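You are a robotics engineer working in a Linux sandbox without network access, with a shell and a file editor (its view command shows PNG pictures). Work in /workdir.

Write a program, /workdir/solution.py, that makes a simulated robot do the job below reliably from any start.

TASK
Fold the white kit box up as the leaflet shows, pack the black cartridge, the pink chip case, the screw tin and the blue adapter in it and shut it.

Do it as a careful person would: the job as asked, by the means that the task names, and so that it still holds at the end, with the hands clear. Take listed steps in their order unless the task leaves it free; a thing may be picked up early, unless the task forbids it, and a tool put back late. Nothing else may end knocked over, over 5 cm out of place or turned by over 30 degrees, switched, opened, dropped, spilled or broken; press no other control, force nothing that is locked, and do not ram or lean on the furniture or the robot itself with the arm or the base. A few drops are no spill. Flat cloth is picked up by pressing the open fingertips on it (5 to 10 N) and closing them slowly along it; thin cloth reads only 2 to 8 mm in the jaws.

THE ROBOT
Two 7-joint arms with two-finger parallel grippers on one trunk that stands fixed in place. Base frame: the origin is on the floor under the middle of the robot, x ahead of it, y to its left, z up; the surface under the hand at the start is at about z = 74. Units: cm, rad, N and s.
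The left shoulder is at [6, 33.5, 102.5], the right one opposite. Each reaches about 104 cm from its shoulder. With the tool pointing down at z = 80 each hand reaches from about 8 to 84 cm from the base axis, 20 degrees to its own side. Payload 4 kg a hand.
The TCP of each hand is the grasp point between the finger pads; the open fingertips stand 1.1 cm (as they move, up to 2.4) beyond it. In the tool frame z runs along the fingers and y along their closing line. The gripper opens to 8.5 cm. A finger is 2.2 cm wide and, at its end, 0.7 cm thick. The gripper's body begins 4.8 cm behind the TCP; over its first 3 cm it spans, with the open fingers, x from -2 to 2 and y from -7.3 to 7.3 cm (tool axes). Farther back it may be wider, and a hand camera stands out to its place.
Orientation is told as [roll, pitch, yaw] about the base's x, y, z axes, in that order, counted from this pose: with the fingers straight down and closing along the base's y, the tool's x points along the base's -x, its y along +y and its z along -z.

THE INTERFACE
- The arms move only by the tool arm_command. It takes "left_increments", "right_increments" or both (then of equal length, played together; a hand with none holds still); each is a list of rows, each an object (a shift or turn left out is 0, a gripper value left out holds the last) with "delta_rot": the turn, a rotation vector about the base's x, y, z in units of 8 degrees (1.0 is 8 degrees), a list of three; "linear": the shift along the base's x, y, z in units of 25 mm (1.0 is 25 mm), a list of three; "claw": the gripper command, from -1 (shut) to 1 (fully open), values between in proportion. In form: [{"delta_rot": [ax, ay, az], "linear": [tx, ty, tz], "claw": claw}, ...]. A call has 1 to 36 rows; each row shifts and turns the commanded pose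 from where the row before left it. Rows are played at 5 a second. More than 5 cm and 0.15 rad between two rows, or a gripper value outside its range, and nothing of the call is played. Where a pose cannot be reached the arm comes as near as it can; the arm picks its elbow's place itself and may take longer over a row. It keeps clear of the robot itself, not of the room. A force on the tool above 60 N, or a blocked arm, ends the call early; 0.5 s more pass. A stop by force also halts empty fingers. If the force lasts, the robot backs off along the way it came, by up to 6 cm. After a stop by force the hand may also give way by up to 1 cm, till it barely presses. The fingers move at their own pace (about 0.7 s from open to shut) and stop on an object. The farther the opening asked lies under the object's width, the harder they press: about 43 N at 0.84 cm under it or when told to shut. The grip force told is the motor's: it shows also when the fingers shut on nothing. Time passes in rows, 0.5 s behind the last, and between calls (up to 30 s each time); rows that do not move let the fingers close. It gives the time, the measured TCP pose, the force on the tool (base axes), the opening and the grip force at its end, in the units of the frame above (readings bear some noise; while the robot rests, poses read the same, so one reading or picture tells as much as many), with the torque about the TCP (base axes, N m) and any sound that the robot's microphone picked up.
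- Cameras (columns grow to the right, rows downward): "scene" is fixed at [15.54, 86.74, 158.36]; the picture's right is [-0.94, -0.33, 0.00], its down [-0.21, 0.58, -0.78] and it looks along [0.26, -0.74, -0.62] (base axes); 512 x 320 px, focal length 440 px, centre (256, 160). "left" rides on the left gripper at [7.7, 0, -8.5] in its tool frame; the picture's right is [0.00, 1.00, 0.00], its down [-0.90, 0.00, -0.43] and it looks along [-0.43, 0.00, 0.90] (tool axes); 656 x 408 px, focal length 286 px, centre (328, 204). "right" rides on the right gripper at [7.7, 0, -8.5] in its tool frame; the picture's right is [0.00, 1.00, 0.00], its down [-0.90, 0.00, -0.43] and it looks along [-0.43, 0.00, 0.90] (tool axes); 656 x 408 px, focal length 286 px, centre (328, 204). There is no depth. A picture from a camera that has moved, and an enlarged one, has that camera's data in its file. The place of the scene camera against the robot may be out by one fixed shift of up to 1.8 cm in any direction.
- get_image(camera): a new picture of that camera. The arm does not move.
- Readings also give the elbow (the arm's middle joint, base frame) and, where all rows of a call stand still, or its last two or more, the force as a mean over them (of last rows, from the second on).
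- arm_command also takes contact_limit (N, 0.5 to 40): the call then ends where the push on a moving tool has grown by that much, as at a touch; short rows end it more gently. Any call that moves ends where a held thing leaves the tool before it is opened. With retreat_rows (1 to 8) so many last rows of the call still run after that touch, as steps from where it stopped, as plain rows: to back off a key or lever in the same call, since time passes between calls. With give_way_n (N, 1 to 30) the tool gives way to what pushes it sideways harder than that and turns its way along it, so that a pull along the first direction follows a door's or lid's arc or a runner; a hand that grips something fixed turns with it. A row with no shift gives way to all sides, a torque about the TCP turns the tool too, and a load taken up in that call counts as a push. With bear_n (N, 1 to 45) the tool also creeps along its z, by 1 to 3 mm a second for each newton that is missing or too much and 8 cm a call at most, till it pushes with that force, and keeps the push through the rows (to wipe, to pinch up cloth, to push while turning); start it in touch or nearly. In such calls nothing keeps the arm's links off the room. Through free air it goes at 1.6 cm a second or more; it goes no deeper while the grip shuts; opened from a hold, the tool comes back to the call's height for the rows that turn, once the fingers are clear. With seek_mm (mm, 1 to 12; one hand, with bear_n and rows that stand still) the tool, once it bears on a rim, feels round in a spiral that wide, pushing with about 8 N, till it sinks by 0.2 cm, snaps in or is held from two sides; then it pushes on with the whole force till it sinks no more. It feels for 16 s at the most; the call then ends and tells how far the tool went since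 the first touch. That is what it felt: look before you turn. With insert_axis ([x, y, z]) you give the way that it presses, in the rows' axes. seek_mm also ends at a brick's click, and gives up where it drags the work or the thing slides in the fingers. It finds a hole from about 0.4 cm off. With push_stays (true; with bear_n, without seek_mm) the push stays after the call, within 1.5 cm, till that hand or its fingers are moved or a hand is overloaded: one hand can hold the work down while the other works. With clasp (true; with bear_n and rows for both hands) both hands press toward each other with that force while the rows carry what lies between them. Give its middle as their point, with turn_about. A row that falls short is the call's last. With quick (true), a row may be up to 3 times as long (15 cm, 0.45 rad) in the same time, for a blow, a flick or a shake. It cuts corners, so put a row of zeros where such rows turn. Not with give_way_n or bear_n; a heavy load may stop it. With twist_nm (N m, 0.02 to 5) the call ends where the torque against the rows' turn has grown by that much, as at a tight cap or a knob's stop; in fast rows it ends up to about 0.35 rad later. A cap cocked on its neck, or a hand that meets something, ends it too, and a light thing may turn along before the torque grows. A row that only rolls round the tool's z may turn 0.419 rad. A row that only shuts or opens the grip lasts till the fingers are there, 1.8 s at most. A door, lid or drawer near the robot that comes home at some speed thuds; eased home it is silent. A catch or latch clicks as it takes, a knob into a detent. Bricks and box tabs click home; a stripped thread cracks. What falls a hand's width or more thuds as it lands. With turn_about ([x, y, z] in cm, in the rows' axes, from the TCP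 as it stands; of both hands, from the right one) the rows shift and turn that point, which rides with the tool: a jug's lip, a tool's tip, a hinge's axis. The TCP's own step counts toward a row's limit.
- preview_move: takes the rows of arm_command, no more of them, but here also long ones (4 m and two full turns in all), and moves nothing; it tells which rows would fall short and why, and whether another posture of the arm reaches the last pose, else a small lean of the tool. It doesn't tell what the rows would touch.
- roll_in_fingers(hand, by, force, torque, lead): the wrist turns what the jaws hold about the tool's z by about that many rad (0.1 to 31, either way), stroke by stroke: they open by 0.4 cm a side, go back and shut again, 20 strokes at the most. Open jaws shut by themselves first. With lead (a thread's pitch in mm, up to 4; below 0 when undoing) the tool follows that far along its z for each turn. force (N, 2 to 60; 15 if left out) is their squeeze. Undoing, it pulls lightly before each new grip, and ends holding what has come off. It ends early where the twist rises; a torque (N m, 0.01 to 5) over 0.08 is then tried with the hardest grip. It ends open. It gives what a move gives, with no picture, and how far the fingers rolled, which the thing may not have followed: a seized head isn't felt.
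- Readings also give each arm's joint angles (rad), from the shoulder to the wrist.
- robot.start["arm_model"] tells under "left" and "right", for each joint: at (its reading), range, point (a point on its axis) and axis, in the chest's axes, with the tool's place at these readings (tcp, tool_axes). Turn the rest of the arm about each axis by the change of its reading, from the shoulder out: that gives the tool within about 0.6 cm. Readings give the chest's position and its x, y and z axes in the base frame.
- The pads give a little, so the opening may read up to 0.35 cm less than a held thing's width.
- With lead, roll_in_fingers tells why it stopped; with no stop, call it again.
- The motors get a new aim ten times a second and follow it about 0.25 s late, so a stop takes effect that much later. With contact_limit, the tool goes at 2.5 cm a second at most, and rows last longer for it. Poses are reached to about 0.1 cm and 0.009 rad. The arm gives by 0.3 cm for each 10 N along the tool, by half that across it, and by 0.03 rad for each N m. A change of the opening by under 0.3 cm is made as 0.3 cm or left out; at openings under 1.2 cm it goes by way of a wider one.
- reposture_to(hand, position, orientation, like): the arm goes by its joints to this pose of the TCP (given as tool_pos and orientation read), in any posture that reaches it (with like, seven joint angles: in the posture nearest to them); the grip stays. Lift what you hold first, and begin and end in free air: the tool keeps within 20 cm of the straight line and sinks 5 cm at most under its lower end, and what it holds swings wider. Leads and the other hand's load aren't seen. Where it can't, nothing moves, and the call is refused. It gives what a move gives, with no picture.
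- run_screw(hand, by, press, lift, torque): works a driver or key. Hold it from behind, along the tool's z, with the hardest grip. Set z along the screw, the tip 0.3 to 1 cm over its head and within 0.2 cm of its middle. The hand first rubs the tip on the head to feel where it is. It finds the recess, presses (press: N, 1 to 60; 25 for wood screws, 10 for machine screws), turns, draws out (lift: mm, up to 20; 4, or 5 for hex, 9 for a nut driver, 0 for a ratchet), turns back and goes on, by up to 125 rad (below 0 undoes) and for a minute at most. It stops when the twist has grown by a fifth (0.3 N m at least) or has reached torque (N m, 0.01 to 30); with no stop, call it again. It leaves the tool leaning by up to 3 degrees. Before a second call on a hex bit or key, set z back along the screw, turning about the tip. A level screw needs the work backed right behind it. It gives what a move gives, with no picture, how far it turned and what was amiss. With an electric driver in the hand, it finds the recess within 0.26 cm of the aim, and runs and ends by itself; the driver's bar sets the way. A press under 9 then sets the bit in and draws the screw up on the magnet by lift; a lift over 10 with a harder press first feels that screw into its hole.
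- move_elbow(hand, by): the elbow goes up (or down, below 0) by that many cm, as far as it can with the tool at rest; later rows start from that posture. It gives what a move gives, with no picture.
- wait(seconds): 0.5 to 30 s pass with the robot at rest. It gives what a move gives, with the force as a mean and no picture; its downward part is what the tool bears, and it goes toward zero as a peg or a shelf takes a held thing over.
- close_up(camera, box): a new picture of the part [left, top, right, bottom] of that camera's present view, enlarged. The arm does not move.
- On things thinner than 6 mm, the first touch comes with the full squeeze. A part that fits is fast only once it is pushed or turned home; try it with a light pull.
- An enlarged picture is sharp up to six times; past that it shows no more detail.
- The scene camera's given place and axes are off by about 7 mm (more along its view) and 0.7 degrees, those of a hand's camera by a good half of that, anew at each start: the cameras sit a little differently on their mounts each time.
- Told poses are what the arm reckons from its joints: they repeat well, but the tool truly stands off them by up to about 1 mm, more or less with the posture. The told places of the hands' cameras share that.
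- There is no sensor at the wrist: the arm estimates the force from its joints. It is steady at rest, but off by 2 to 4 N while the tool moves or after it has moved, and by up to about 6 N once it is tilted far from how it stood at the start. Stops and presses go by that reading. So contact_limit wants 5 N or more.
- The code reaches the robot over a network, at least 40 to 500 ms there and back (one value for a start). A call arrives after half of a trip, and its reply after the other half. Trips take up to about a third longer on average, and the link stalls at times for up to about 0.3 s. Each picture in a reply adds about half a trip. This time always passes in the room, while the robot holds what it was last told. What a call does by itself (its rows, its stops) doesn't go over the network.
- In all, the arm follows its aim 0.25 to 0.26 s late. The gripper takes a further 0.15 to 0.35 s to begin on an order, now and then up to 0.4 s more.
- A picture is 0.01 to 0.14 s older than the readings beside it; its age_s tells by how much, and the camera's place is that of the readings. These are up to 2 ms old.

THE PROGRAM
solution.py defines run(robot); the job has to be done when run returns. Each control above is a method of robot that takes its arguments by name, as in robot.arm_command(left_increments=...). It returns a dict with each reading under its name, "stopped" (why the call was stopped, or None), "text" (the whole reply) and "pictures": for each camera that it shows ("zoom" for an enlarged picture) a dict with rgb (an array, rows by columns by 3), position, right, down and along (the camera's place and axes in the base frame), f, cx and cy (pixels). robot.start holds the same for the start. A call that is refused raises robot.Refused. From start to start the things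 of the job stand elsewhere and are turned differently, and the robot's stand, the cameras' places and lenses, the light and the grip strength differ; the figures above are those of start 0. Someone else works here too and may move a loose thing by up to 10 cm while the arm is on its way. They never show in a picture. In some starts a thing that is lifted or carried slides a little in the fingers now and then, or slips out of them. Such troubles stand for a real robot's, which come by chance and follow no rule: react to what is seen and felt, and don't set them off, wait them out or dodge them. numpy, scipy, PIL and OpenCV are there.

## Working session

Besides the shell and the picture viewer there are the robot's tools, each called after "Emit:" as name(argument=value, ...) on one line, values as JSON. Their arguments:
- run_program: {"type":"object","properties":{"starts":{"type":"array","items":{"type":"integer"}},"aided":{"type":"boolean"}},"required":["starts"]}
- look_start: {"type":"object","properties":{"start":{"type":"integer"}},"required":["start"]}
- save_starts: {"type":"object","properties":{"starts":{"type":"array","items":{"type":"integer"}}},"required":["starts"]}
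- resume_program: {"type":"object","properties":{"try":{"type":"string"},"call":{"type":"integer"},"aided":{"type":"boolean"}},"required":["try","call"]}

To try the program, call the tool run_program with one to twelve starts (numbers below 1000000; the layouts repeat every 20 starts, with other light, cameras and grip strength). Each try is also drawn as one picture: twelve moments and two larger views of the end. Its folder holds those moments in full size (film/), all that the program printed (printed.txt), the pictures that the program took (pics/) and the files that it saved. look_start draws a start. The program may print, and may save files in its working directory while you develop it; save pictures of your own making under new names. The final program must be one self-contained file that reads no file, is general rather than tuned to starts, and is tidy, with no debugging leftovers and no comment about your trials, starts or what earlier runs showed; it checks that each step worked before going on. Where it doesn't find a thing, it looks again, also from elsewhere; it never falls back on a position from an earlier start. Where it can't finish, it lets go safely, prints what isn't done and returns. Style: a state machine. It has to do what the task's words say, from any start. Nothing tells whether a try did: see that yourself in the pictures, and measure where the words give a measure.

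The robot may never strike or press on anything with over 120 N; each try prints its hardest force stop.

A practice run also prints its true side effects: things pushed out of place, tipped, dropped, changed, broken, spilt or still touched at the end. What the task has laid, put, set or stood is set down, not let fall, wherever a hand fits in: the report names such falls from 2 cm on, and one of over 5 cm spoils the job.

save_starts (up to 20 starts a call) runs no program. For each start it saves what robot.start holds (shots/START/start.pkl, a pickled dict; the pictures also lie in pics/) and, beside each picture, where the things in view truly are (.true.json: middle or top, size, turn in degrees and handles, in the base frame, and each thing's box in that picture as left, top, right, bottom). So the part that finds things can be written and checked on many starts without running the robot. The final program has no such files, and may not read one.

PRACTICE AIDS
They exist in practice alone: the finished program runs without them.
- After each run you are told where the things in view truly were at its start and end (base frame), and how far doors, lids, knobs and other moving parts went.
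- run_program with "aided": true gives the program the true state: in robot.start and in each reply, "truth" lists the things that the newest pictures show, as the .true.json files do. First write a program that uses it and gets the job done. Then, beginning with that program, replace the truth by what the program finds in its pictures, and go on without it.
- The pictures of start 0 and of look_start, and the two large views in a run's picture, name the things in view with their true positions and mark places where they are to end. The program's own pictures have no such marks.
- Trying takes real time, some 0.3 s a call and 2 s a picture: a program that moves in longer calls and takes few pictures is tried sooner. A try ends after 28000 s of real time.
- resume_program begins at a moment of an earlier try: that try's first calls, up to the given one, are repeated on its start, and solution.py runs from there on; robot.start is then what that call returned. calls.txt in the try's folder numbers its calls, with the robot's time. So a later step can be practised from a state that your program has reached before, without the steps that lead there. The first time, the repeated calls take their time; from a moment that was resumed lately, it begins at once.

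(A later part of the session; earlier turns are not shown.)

View /workdir/runs/002_start0/film.png

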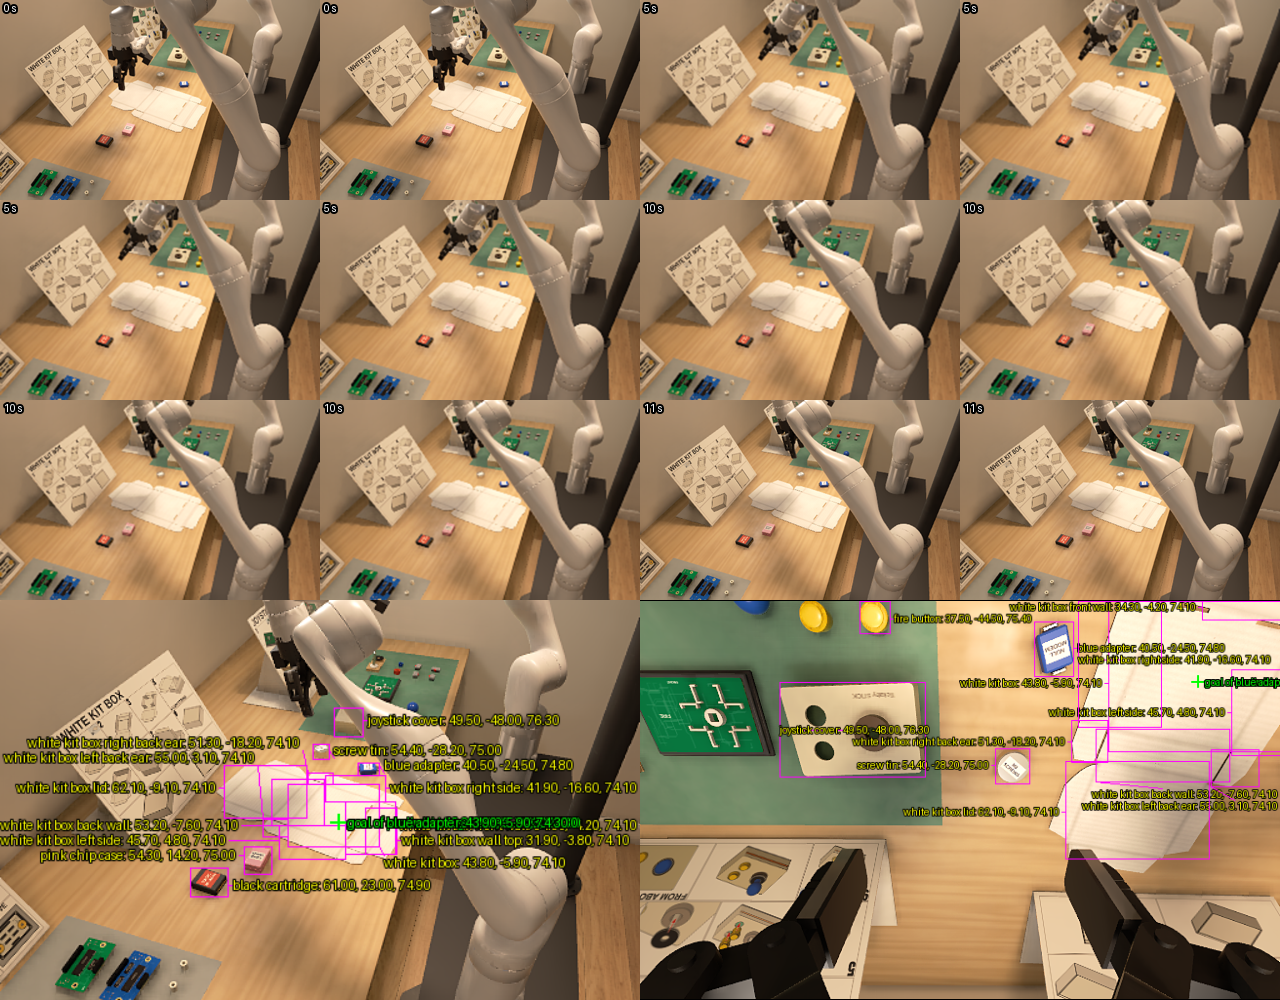

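```bash
cd /workdir; python3 -c "
from PIL import Image
d='runs/002_start0/pics/'
W=Image.new('RGB',(656*2,408*3))
for j,n in enumerate(['008_zoom','007_zoom','006_zoom','004_zoom','003_left','010_left']):
    W.paste(Image.open(d+n+'.png').rotate(180),(656*(j%2),408*(j//2)))
W.save('v/a.png')
"
```

```text
(no output)
```

View /workdir/v/a.png

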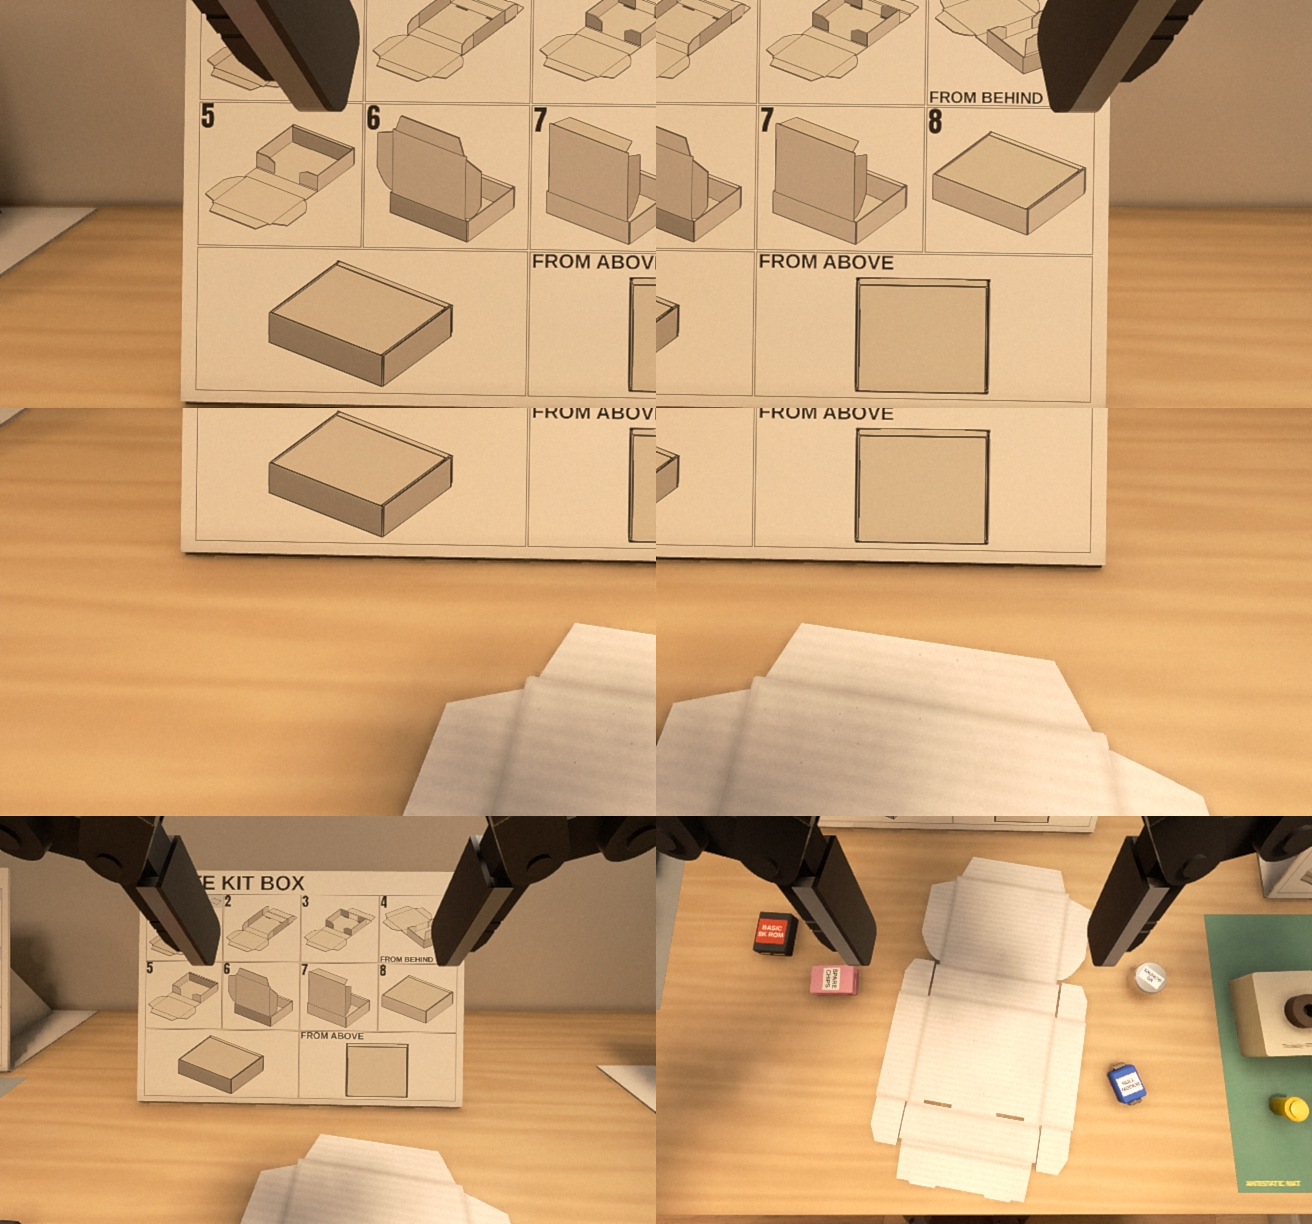

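```bash
cd /workdir; cat > solution.py <<'EOF'
import numpy as np, json
from scipy.spatial.transform import Rotation as Ro
def rows(p0,R0,p1,R1,claw=None):
    d=np.array(p1,float)-p0; w=(R1*R0.inv()).as_rotvec()
    n=int(max(1,np.ceil(np.linalg.norm(d)/3),np.ceil(np.linalg.norm(w)/0.12)))
    r={'linear':list(d/n/2.5),'delta_rot':list(np.degrees(w)/n/8)}
    if claw is not None: r['claw']=claw
    return [dict(r) for _ in range(n)]
def run(robot):
    s=robot.start
    def mv(h,p,e,claw=None):
        nonlocal s
        s=robot.arm_command(**{h+'_increments':rows(np.array(s[h+'_tool_pos']),Ro.from_euler('xyz',s[h+'_orientation']),p,Ro.from_euler('xyz',e),claw)})
    def zoom(P,half):
        p=robot.get_image(camera='left')['pictures']['left'] if zoom.p is None else zoom.p
        zoom.p=p
        d=np.array(P)-p['position']; z=d@p['along']; u=p['cx']+p['f']*d@p['right']/z; v=p['cy']+p['f']*d@p['down']/z
        return robot.close_up(camera='left',box=[int(u-half*1.6),int(v-half),int(u+half*1.6),int(v+half)])
    mv('right',[50,-35,103],[0,0,0])
    mv('left',[62,-5,104],[0,-1.0,0])
    r=robot.get_image(camera='left')
    for b in ([180,130,340,230],[250,130,410,230],[350,130,510,230],[180,70,340,170],[350,70,510,170]):
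        r=robot.close_up(camera='left',box=b)
    mv('left',[62,-5.9,108],[0,-0.44,0])
    mv('left',[48,-5.9,100],[0,0.44,0])
    r=robot.get_image(camera='left')
    json.dump(r['truth'],open('truth.json','w'))
    for b in ([160,0,480,200],[160,100,480,300],[160,208,480,408]):
        r=robot.close_up(camera='left',box=b)
    mv('left',[38,-4,88],[0,0.44,0])
    r=robot.get_image(camera='left')
    mv('left',[64,-9,88],[0,0.44,0])
    r=robot.get_image(camera='left')
    print(r['truth'])
EOF
```

```text
(no output)
```

Emit:
run_program(starts=[0], aided=true)

```text
start 0: the program ran to its end; ended at 22 s after 18 calls; force stops 0; side effects: none; picture: runs/003_start0/film.png
truly, at the start (base frame, cm): white kit box middle [43.8, -5.9, 74.1], turned -100.0 degrees; black cartridge middle [61.0, 23.0, 74.9], turned -94.0 degrees; white kit box inside top [43.9, -5.9, 74.3], turned -100.0 degrees; pink chip case middle [54.3, 14.2, 75.0], turned -179.0 degrees; screw tin middle [54.4, -28.2, 75.0], turned 50.0 degrees; blue adapter middle [40.5, -24.5, 74.8], turned -69.0 degrees; white kit box right back ear middle [51.3, -18.2, 74.1], turned to 0.0 degrees (shut 90.0, open 0.0); white kit box left side middle [45.7, 4.8, 74.1], turned to 0.0 degrees (shut 90.0, open 0.0); white kit box left back ear middle [55.0, 3.1, 74.1], turned to 0.0 degrees (shut 90.0, open 0.0); white kit box right side middle [41.9, -16.6, 74.1], turned to 0.0 degrees (shut 90.0, open 0.0); white kit box right lid wing middle [60.7, -18.9, 74.1], turned to 0.0 degrees (shut 90.0, open 0.0); white kit box left front ear middle [36.0, 6.4, 74.1], turned to -0.0 degrees (shut 90.0, open 0.0); white kit box back wall middle [53.2, -7.6, 74.1], turned to -0.0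 degrees (shut 90.0, open 0.0); white kit box left lid wing middle [64.1, 0.5, 74.1], turned to 0.0 degrees (shut 90.0, open 0.0); white kit box right front ear middle [32.3, -14.8, 74.1], turned to -0.0 degrees (shut 90.0, open 0.0); white kit box lid middle [62.1, -9.1, 74.1], turned to 0.0 degrees (shut 90.0, open 0.0)
truly, at the end (base frame, cm): white kit box middle [43.8, -5.9, 74.1], turned -100.0 degrees; black cartridge middle [61.0, 23.0, 74.9], turned -94.0 degrees; white kit box inside top [43.9, -5.9, 74.3], turned -100.0 degrees; pink chip case middle [54.3, 14.2, 75.0], turned -179.0 degrees; screw tin middle [54.4, -28.2, 75.0], turned 50.0 degrees; blue adapter middle [40.5, -24.5, 74.8], turned -69.0 degrees; white kit box back wall middle [53.2, -7.6, 74.1], turned to -0.0 degrees (shut 90.0, open 0.0); white kit box lid middle [62.1, -9.1, 74.1], turned to 0.0 degrees (shut 90.0, open 0.0); white kit box left back ear middle [55.0, 3.1, 74.1], turned to 0.0 degrees (shut 90.0, open 0.0); white kit box right back ear middle [51.3, -18.2, 74.1], turned to 0.0 degrees (shut 90.0, open 0.0); white kit box left lid wing middle [64.1, 0.5, 74.1], turned to 0.0 degrees (shut 90.0, open 0.0); white kit box left side middle [45.7, 4.8, 74.1], turned to 0.0 degrees (shut 90.0, open 0.0); white kit box right lid wing middle [60.7, -18.9, 74.1], turned to 0.0 degrees (shut 90.0, open 0.0); white kit box right side middle [41.9, -16.6, 74.1], turned to 0.0 degrees (shut 90.0, open 0.0); white kit box lid flap middle [70.6, -10.6, 74.1], turned to 0.0 degrees (shut 90.0, open 0.0); white kit box front wall middle [34.3, -4.2, 74.1], turned to -0.0 degrees (shut 90.0, open 0.0)
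truly, parts that move: white kit box right back ear turns from 90 (shut) to 0 (open) degrees: 0 at the start, 0 to 0 on the way, 0 at the end; white kit box left side turns from 90 (shut) to 0 (open) degrees: 0 at the start, 0 to 0 on the way, 0 at the end; white kit box left back ear turns from 90 (shut) to 0 (open) degrees: 0 at the start, 0 to 0 on the way, 0 at the end; white kit box right side turns from 90 (shut) to 0 (open) degrees: 0 at the start, 0 to 0 on the way, 0 at the end; white kit box right lid wing turns from 90 (shut) to 0 (open) degrees: 0 at the start, 0 to 0 on the way, 0 at the end; white kit box left front ear turns from 90 (shut) to 0 (open) degrees: -0 at the start, -0 to -0 on the way, -0 at the end; white kit box back wall turns from 90 (shut) to 0 (open) degrees: -0 at the start, -0 to -0 on the way, -0 at the end; white kit box left lid wing turns from 90 (shut) to 0 (open) degrees: 0 at the start, 0 to 0 on the way, 0 at the end
0, 75.8]}, {'name': 'white kit box inside', 'top': [43.9, -5.9, 74.3], 'size': [14.6, 11.1], 'yaw': -100.0}, {'name': 'pink chip case', 'centre': [54.3, 14.2, 75.0], 'size': [3.8, 5.6, 2.0], 'yaw': -179.0, 'tilt': 0, 'foot_top_z': [74.0, 76.0]}, {'name': 'screw tin', 'centre': [54.4, -28.2, 75.0], 'size': [4.4, 4.4, 2.1], 'yaw': 50.0, 'tilt': 0, 'foot_top_z': [74.0, 76.1]}, {'name': 'blue adapter', 'centre': [40.5, -24.5, 74.8], 'size': [3.4, 5.4, 1.7], 'yaw': -69.0, 'tilt': 0, 'foot_top_z': [74.0, 75.7]}, {'name': 'white kit box back wall', 'centre': [53.2, -7.6, 74.1], 'moves': 'turns', 'axis': [-0.17, -0.98, 0.0], 'pivot': [51.1, -7.2, 74.1], 'now': -0.0, 'shut_open': [90.0, 0.0]}, {'name': 'white kit box lid', 'centre': [62.1, -9.1, 74.1], 'moves': 'turns', 'axis': [-0.17, -0.98, 0.0], 'pivot': [55.3, -7.9, 74.1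], 'now': 0.0, 'shut_open': [90.0, 0.0]}, {'name': 'white kit box left back ear', 'centre': [55.0, 3.1, 74.1], 'handles': [[56.6, 1.9, 74.1]], 'moves': 'turns', 'axis': [-0.17, -0.98, 0.0], 'pivot': [52.6, 3.6, 74.1], 'now': 0.0, 'shut_open': [90.0, 0.0]}, {'name': 'white kit box right back ear', 'centre': [51.3, -18.2, 74.1], 'handles': [[53.1, -18.1, 74.1]], 'moves': 'turns', 'axis': [-0.17, -0.98, 0.0], 'pivot': [48.8, -17.8, 74.1], 'now': 0.0, 'shut_open': [90.0, 0.0]}, {'name': 'white kit box left lid wing', 'centre': [64.1, 0.5, 74.1], 'handles': [[65.2, 1.4, 74.1]], 'moves': 'turns', 'axis': [0.98, -0.17, 0.0], 'pivot': [63.6, -1.1, 74.1], 'now': 0.0, 'shut_open': [90.0, 0.0]}, {'name': 'white kit box left side', 'centre': [45.7, 4.8, 74.1], 'moves': 'turns', 'axis': [0.98, -0.17, 0.0], 'pivot': [45.3, 2.6, 74.1], 'now': 0.0, 'shut_open': [90.0, 0.0]}, {'name': 'white kit box right lid wing', 'centre': [60.7, -18.9, 74.1], 'handles': [[61.4, -20.1, 74.1]], 'moves': 'turns', 'axis': [-0.98, 0.17, 0.0], 'pivot': [60.7, -17.2, 74.1], 'now': 0.0, 'shut_open': [90.0, 0.0]}, {'name': 'white kit box right side', 'centre': [41.9, -16.6, 74.1], 'moves': 'turns', 'axis': [-0.98, 0.17, 0.0], 'pivot': [42.3, -14.4, 74.1], 'now': 0.0, 'shut_open': [90.0, 0.0]}, {'name': 'white kit box lid flap', 'centre': [70.6, -10.6, 74.1], 'handles': [[71.6, -10.8, 74.1]], 'moves': 'turns', 'axis': [-0.17, -0.98, 0.0], 'pivot': [68.9, -10.3, 74.1], 'now': 0.0, 'shut_open': [90.0, 0.0]}, {'name': 'white kit box front wall', 'centre': [34.3, -4.2, 74.1], 'moves': 'turns', 'axis': [0.17, 0.98, 0.0], 'pivot': [36.5, -4.6, 74.1], 'now': -0.0, 'shut_open': [90.0, 0.0]}]
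```

```bash
cd /workdir; ls runs/003_start0 runs/003_start0/pics; python3 -c "
import json
for t in json.load(open('runs/003_start0/truth.json')): print(t)
from PIL import Image
import glob
fs=sorted(glob.glob('runs/003_start0/pics/0*.png'))[3:]
print(fs)
W=Image.new('RGB',(656*2,408*3))
for j,n in enumerate(fs[:6]):
    W.paste(Image.open(n).rotate(180),(656*(j%2),408*(j//2)))
W.save('v/a.png')
W=Image.new('RGB',(656*2,408*3))
for j,n in enumerate(fs[6:]):
    W.paste(Image.open(n).rotate(180),(656*(j%2),408*(j//2)))
W.save('v/b.png')
"
```

```text
runs/003_start0:
calls.txt
film
film.png
pics
printed.txt
solution.py
truth.json

runs/003_start0/pics:
000_left.json
000_left.png
000_right.json
000_right.png
000_scene.json
000_scene.png
003_left.json
003_left.png
004_zoom.json
004_zoom.png
006_zoom.json
006_zoom.png
007_zoom.json
007_zoom.png
008_zoom.json
008_zoom.png
009_zoom.json
009_zoom.png
013_left.json
013_left.png
014_zoom.json
014_zoom.png
015_zoom.json
015_zoom.png
016_zoom.json
016_zoom.png
018_left.json
018_left.png
021_left.json
021_left.png
{'name': 'white kit box', 'centre': [43.8, -5.9, 74.1], 'size': [17.3, 14.8, 0.3], 'yaw': -100.0, 'tilt': 0, 'foot_top_z': [74.0, 74.3]}
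{'name': 'black cartridge', 'centre': [61.0, 23.0, 74.9], 'size': [4.6, 5.8, 1.8], 'yaw': -94.0, 'tilt': 0, 'foot_top_z': [74.0, 75.8]}
{'name': 'white kit box inside', 'top': [43.9, -5.9, 74.3], 'size': [14.6, 11.1], 'yaw': -100.0}
{'name': 'pink chip case', 'centre': [54.3, 14.2, 75.0], 'size': [3.8, 5.6, 2.0], 'yaw': -179.0, 'tilt': 0, 'foot_top_z': [74.0, 76.0]}
{'name': 'screw tin', 'centre': [54.4, -28.2, 75.0], 'size': [4.4, 4.4, 2.1], 'yaw': 50.0, 'tilt': 0, 'foot_top_z': [74.0, 76.1]}
{'name': 'blue adapter', 'centre': [40.5, -24.5, 74.8], 'size': [3.4, 5.4, 1.7], 'yaw': -69.0, 'tilt': 0, 'foot_top_z': [74.0, 75.7]}
{'name': 'white kit box back wall', 'centre': [53.2, -7.6, 74.1], 'moves': 'turns', 'axis': [-0.17, -0.98, 0.0], 'pivot': [51.1, -7.2, 74.1], 'now': -0.0, 'shut_open': [90.0, 0.0]}
{'name': 'white kit box left side', 'centre': [45.7, 4.8, 74.1], 'moves': 'turns', 'axis': [0.98, -0.17, 0.0], 'pivot': [45.3, 2.6, 74.1], 'now': 0.0, 'shut_open': [90.0, 0.0]}
{'name': 'white kit box left back ear', 'centre': [55.0, 3.1, 74.1], 'handles': [[56.6, 1.9, 74.1]], 'moves': 'turns', 'axis': [-0.17, -0.98, 0.0], 'pivot': [52.6, 3.6, 74.1], 'now': 0.0, 'shut_open': [90.0, 0.0]}
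{'name': 'white kit box right side', 'centre': [41.9, -16.6, 74.1], 'moves': 'turns', 'axis': [-0.98, 0.17, 0.0], 'pivot': [42.3, -14.4, 74.1], 'now': 0.0, 'shut_open': [90.0, 0.0]}
{'name': 'white kit box right back ear', 'centre': [51.3, -18.2, 74.1], 'handles': [[53.1, -18.1, 74.1]], 'moves': 'turns', 'axis': [-0.17, -0.98, 0.0], 'pivot': [48.8, -17.8, 74.1], 'now': 0.0, 'shut_open': [90.0, 0.0]}
{'name': 'joystick cover', 'centre': [49.5, -48.0, 76.3], 'size': [15.2, 10.6, 4.7], 'yaw': -88.0, 'tilt': 0, 'foot_top_z': [74.0, 78.7]}
{'name': 'white kit box front wall', 'centre': [34.3, -4.2, 74.1], 'moves': 'turns', 'axis': [0.17, 0.98, 0.0], 'pivot': [36.5, -4.6, 74.1], 'now': -0.0, 'shut_open': [90.0, 0.0]}
{'name': 'white kit box lid', 'centre': [62.1, -9.1, 74.1], 'moves': 'turns', 'axis': [-0.17, -0.98, 0.0], 'pivot': [55.3, -7.9, 74.1], 'now': 0.0, 'shut_open': [90.0, 0.0]}
{'name': 'white kit box wall top', 'centre': [31.9, -3.8, 74.1], 'moves': 'turns', 'axis': [0.17, 0.98, 0.0], 'pivot': [32.2, -3.9, 74.1], 'now': -0.0, 'shut_open': [90.0, 0.0]}
{'name': 'white kit box left lid wing', 'centre': [64.1, 0.5, 74.1], 'handles': [[65.2, 1.4, 74.1]], 'moves': 'turns', 'axis': [0.98, -0.17, 0.0], 'pivot': [63.6, -1.1, 74.1], 'now': 0.0, 'shut_open': [90.0, 0.0]}
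['runs/003_start0/pics/003_left.png', 'runs/003_start0/pics/004_zoom.png', 'runs/003_start0/pics/006_zoom.png', 'runs/003_start0/pics/007_zoom.png', 'runs/003_start0/pics/008_zoom.png', 'runs/003_start0/pics/009_zoom.png', 'runs/003_start0/pics/013_left.png', 'runs/003_start0/pics/014_zoom.png', 'runs/003_start0/pics/015_zoom.png', 'runs/003_start0/pics/016_zoom.png', 'runs/003_start0/pics/018_left.png', 'runs/003_start0/pics/021_left.png']
```

View /workdir/v/a.png

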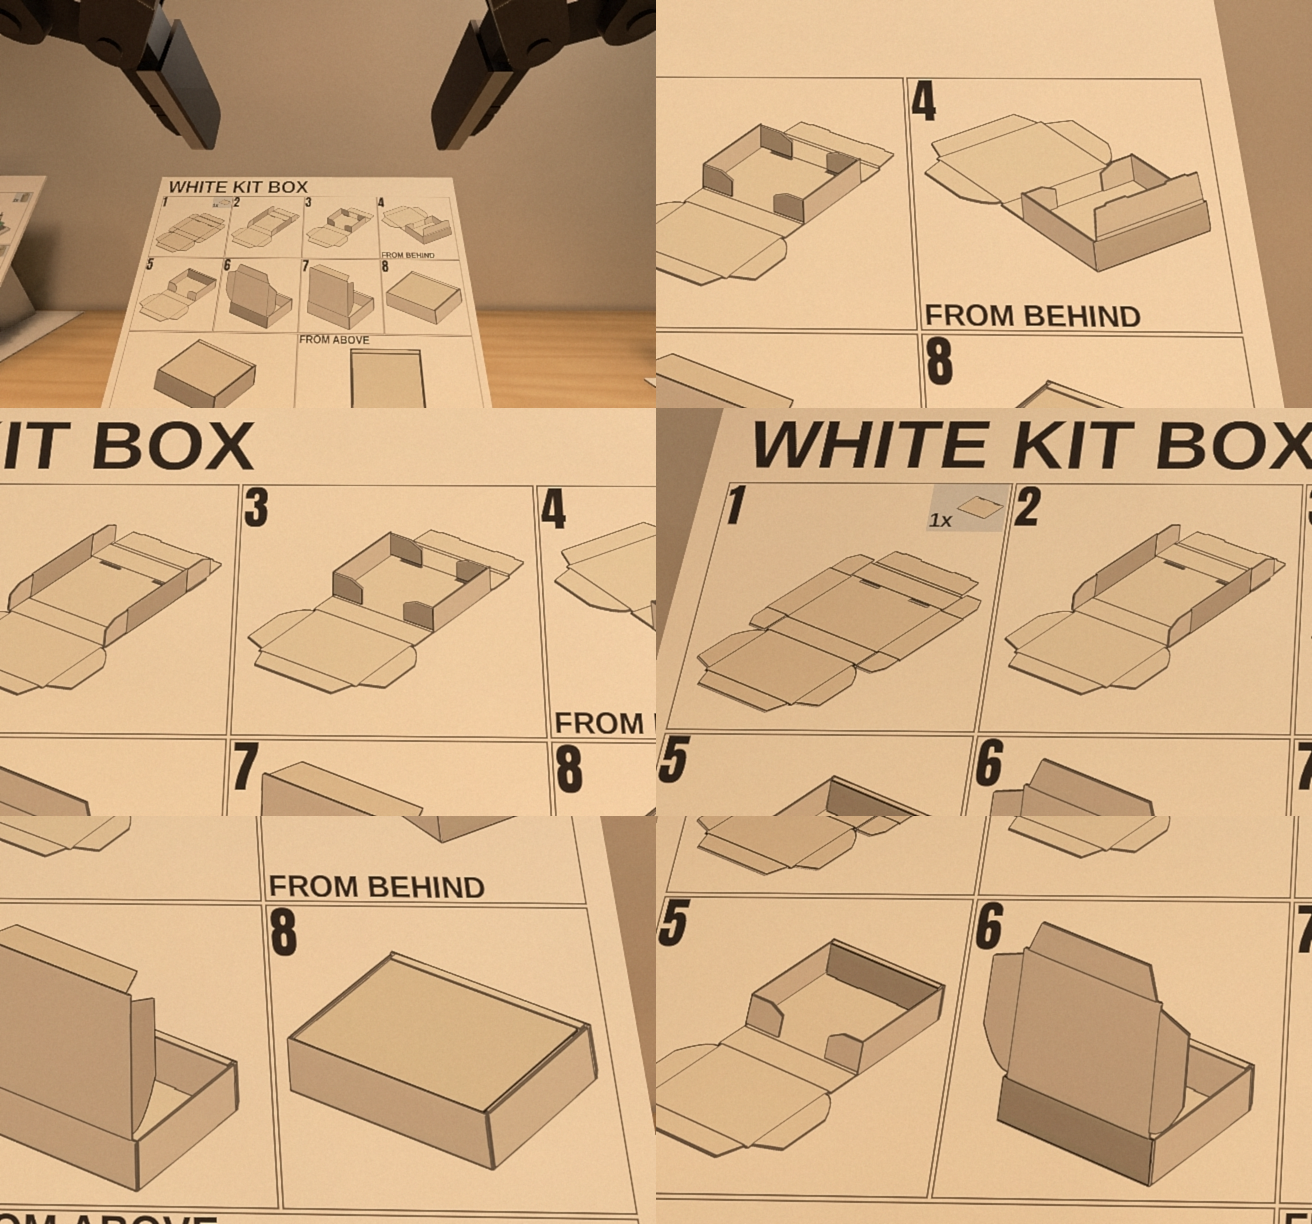

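View /workdir/v/b.png

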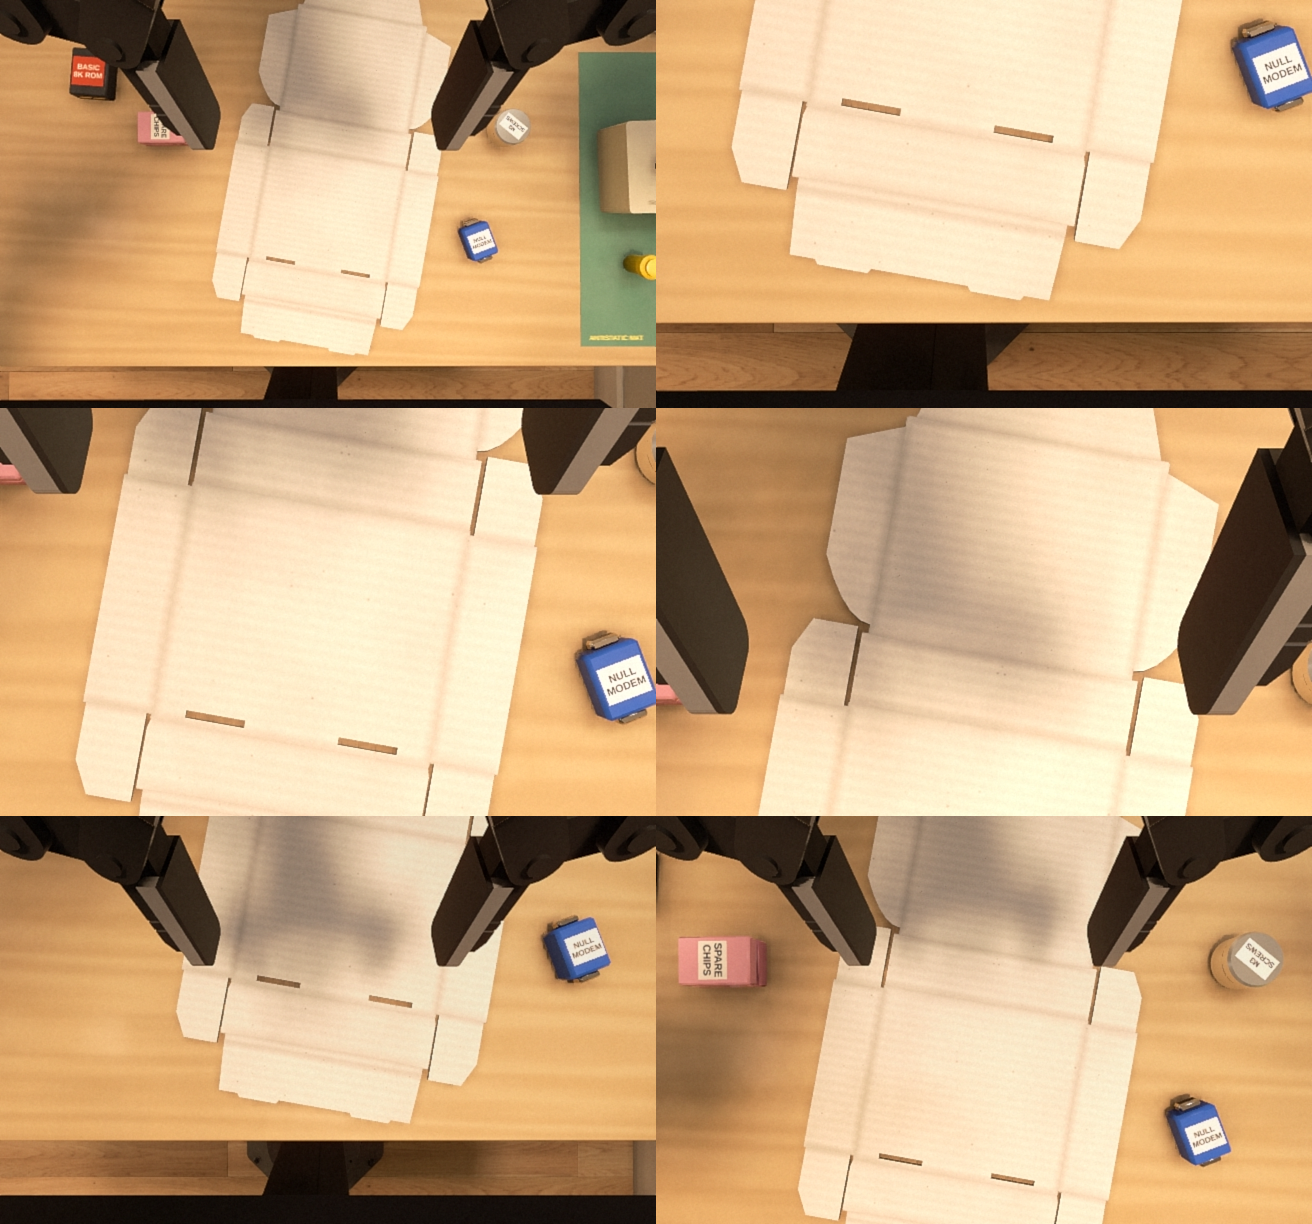

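```bash
cd /workdir
cat > rect.py <<'EOF'
import numpy as np, cv2, json,sys
def load(f):
    p=json.load(open(f[:-4]+'.json')); p={k:np.array(v) if isinstance(v,list) else v for k,v in p.items()}
    p['rgb']=cv2.imread(f)[:,:,::-1]; return p
def rect(p,c,th,z,ur,vr,s):
    u=np.arange(ur[1],ur[0],-1/s); v=np.arange(vr[1],vr[0],-1/s)
    V,U=np.meshgrid(v,u)
    P=np.stack([c[0]+U*np.cos(th)-V*np.sin(th),c[1]+U*np.sin(th)+V*np.cos(th),np.full_like(U,z)],-1)-p['position']
    d=P@p['along']; x=p['cx']+p['f']*(P@p['right'])/d-.5; y=p['cy']+p['f']*(P@p['down'])/d-.5
    im=cv2.remap(np.ascontiguousarray(p['rgb']),x.astype('f4'),y.astype('f4'),cv2.INTER_CUBIC)
    return im
def grid(im,ur,vr,s):
    im=im.copy()
    for u in range(int(np.ceil(ur[0])),int(ur[1])+1):
        y=int(round((ur[1]-u)*s)); cv2.putText(im,str(u),(0,y),0,.4,(0,0,255))
        for v in range(int(np.ceil(vr[0])),int(vr[1])+1):
            x=int(round((vr[1]-v)*s)); cv2.circle(im,(x,y),1,(0,0,255),-1)
    for v in range(int(np.ceil(vr[0])),int(vr[1])+1):
        cv2.putText(im,str(v),(int((vr[1]-v)*s),12),0,.4,(0,0,255))
    return im
if __name__=='__main__':
    d='runs/003_start0/pics/'
    A=[]
    for n,ur in (('016_zoom',(6,30)),('014_zoom',(-18,-4))):
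        A.append(grid(rect(load(d+n+'.png'),(43.85,-5.9),np.radians(-10),74.25,ur,(-15,15),40),ur,(-15,15),40))
    cv2.imwrite('v/a.png',np.vstack(A)[:,:,::-1])
EOF
python3 rect.py
```

```text
(no output)
```

View /workdir/v/a.png

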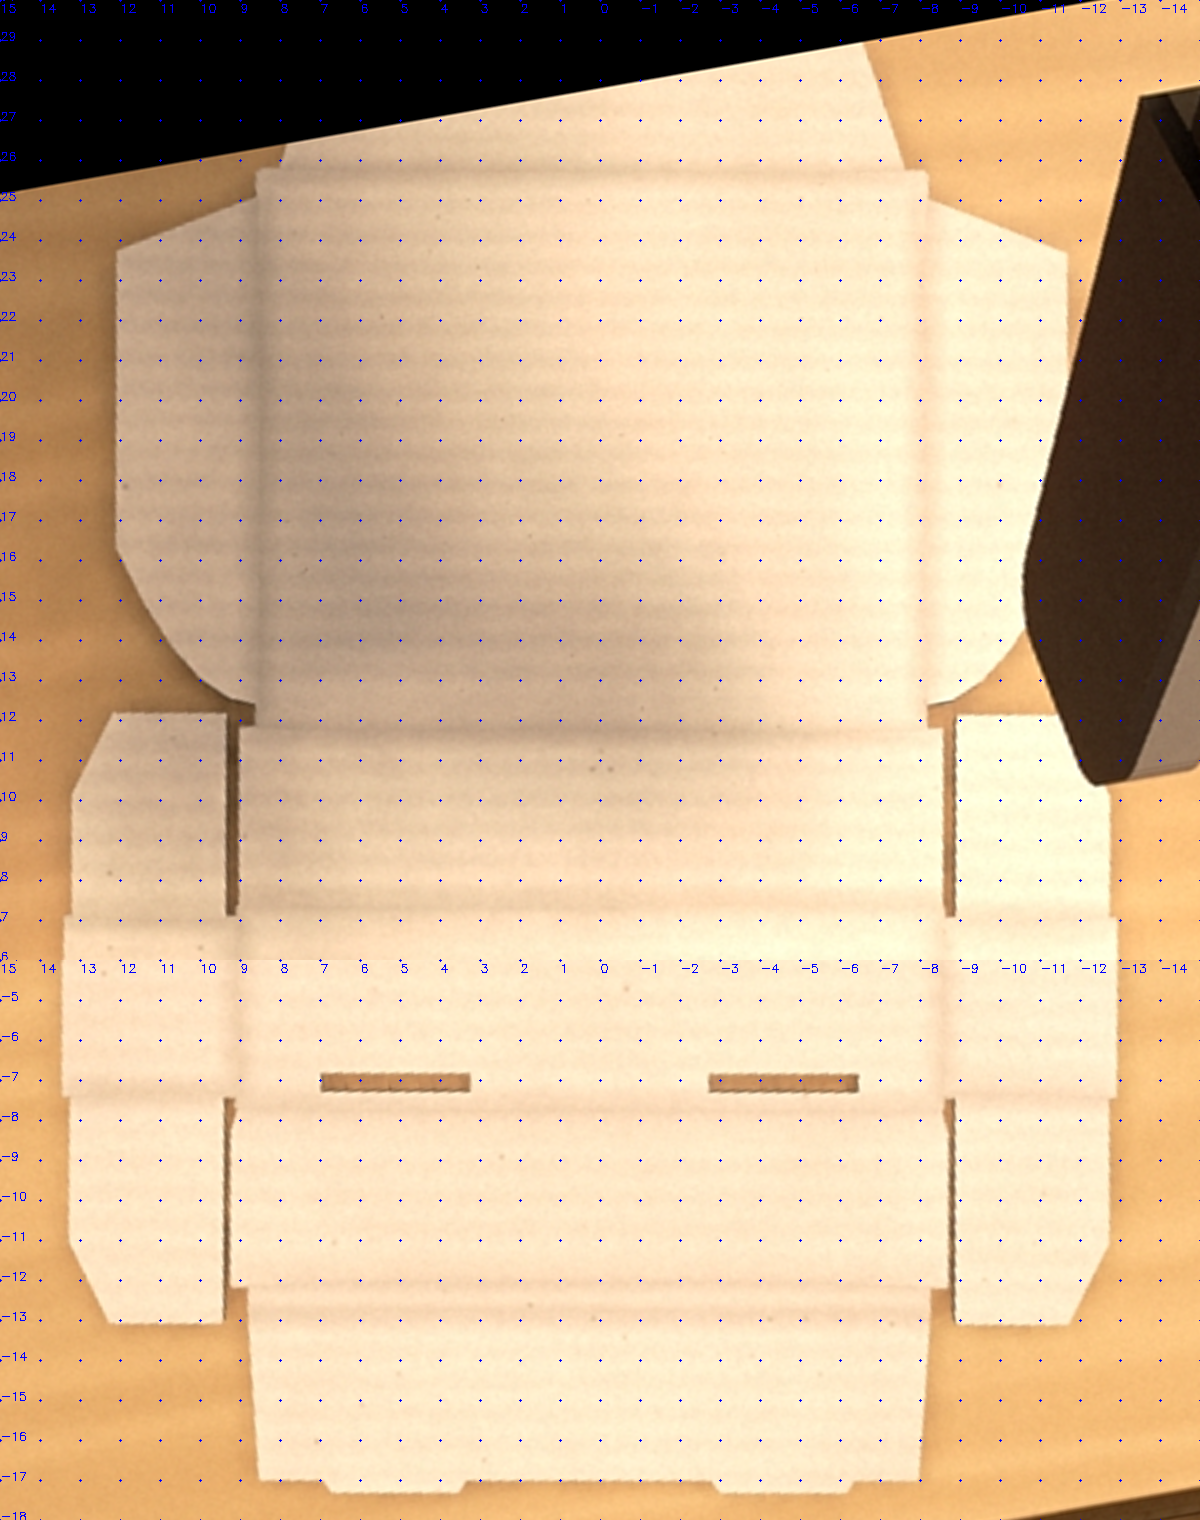

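```bash
cd /workdir; cat > /tmp/a.py <<'EOF'
import json,numpy as np,collections
A=collections.defaultdict(list)
for i in range(20):
    T={}
    for c in ['scene','left','right']:
        for t in json.load(open(f'shots/{i}/pics/000_{c}.true.json'))['things']: T[t['name']]=t
    b=T['white kit box'];c=np.array(b['centre']);th=np.radians(b['yaw']+90)
    R=np.array([[np.cos(th),np.sin(th),0],[-np.sin(th),np.cos(th),0],[0,0,1]])
    for n,t in T.items():
        if 'pivot' in t:
            c[2]=74
            A[n].append(np.r_[R@(t['pivot']-c),R@(t['centre']-c),R@(t.get('handles',[c])[0]-c),t['now']])
    A['z'].append(np.r_[b['centre'][2],b['foot_top_z'],T['white kit box inside']['top'][2]])
np.set_printoptions(precision=2,suppress=True,linewidth=200)
for n,a in A.items(): print(n,len(a),np.mean(a,0))
print(np.array(A['z']).T)
EOF
python3 /tmp/a.py; python3 -c "
from PIL import Image
W=Image.new('RGB',(1400,700))
W.paste(Image.open('/workdir/shots/4/pics/000_scene.png').crop((150,0,330,200)).resize((630,700),Image.LANCZOS),(0,0))
W.paste(Image.open('/workdir/shots/3/pics/000_scene.png').crop((190,0,370,200)).resize((630,700),Image.LANCZOS),(640,0))
W.save('/workdir/v/a.png')"
```

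```text
white kit box right back ear 17 [  7.03 -10.89   0.12   9.48 -10.82   0.12  11.28 -10.41   0.12   0.  ]
white kit box left side 17 [ 0.03  8.65  0.11  0.04 10.83  0.11  0.    0.    0.    0.  ]
white kit box left back ear 14 [ 7.09 10.85  0.11  9.54 10.76  0.11 11.36  9.87  0.11  0.  ]
white kit box right side 17 [ -0.03  -8.65   0.12  -0.03 -10.82   0.12   0.     0.     0.     0.  ]
white kit box right lid wing 12 [ 18.61  -8.29   0.1   18.87  -9.88   0.1   19.81 -10.97   0.1    0.  ]
white kit box left front ear 14 [ -7.05  10.89   0.12  -9.75  10.81   0.12 -11.84   9.93   0.12   0.  ]
white kit box back wall 17 [ 7.41 -0.02  0.12  9.56 -0.04  0.12  0.    0.    0.   -0.02]
white kit box left lid wing 12 [18.68  8.15  0.1  18.95  9.76  0.1  19.9  10.84  0.1   0.  ]
white kit box right front ear 14 [ -7.11 -10.85   0.11  -9.83 -10.77   0.11 -11.91 -10.32   0.11   0.  ]
white kit box lid 9 [11.7  -0.04  0.1  18.62 -0.04  0.1   0.    0.    0.    0.02]
z 20 [74.12 74.   74.3  74.3 ]
white kit box lid flap 5 [25.51 -0.04  0.1  27.22 -0.03  0.1  28.21 -0.02  0.1   0.  ]
white kit box front wall 11 [-7.41  0.03  0.12 -9.58  0.02  0.12  0.    0.    0.    0.  ]
white kit box wall top 9 [-11.71   0.02   0.13 -12.05   0.03   0.13   0.     0.     0.     0.  ]
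white kit box inner wall 5 [-12.4   -0.03   0.14 -14.51  -0.03   0.14 -15.82  -0.03   0.14   0.  ]
[[74.1 74.1 74.1 74.1 74.1 74.1 74.2 74.1 74.1 74.1 74.1 74.1 74.2 74.2 74.1 74.1 74.1 74.2 74.1 74.1]
 [74.  74.  74.  74.  74.  74.  74.  74.  74.  74.  74.  74.  74.  74.  74.  74.  74.  74.  74.  74. ]
 [74.3 74.3 74.3 74.3 74.3 74.3 74.3 74.3 74.3 74.3 74.3 74.3 74.3 74.3 74.3 74.3 74.3 74.3 74.3 74.3]
 [74.3 74.3 74.3 74.3 74.3 74.3 74.3 74.3 74.3 74.3 74.3 74.3 74.3 74.3 74.3 74.3 74.3 74.3 74.3 74.3]]
```

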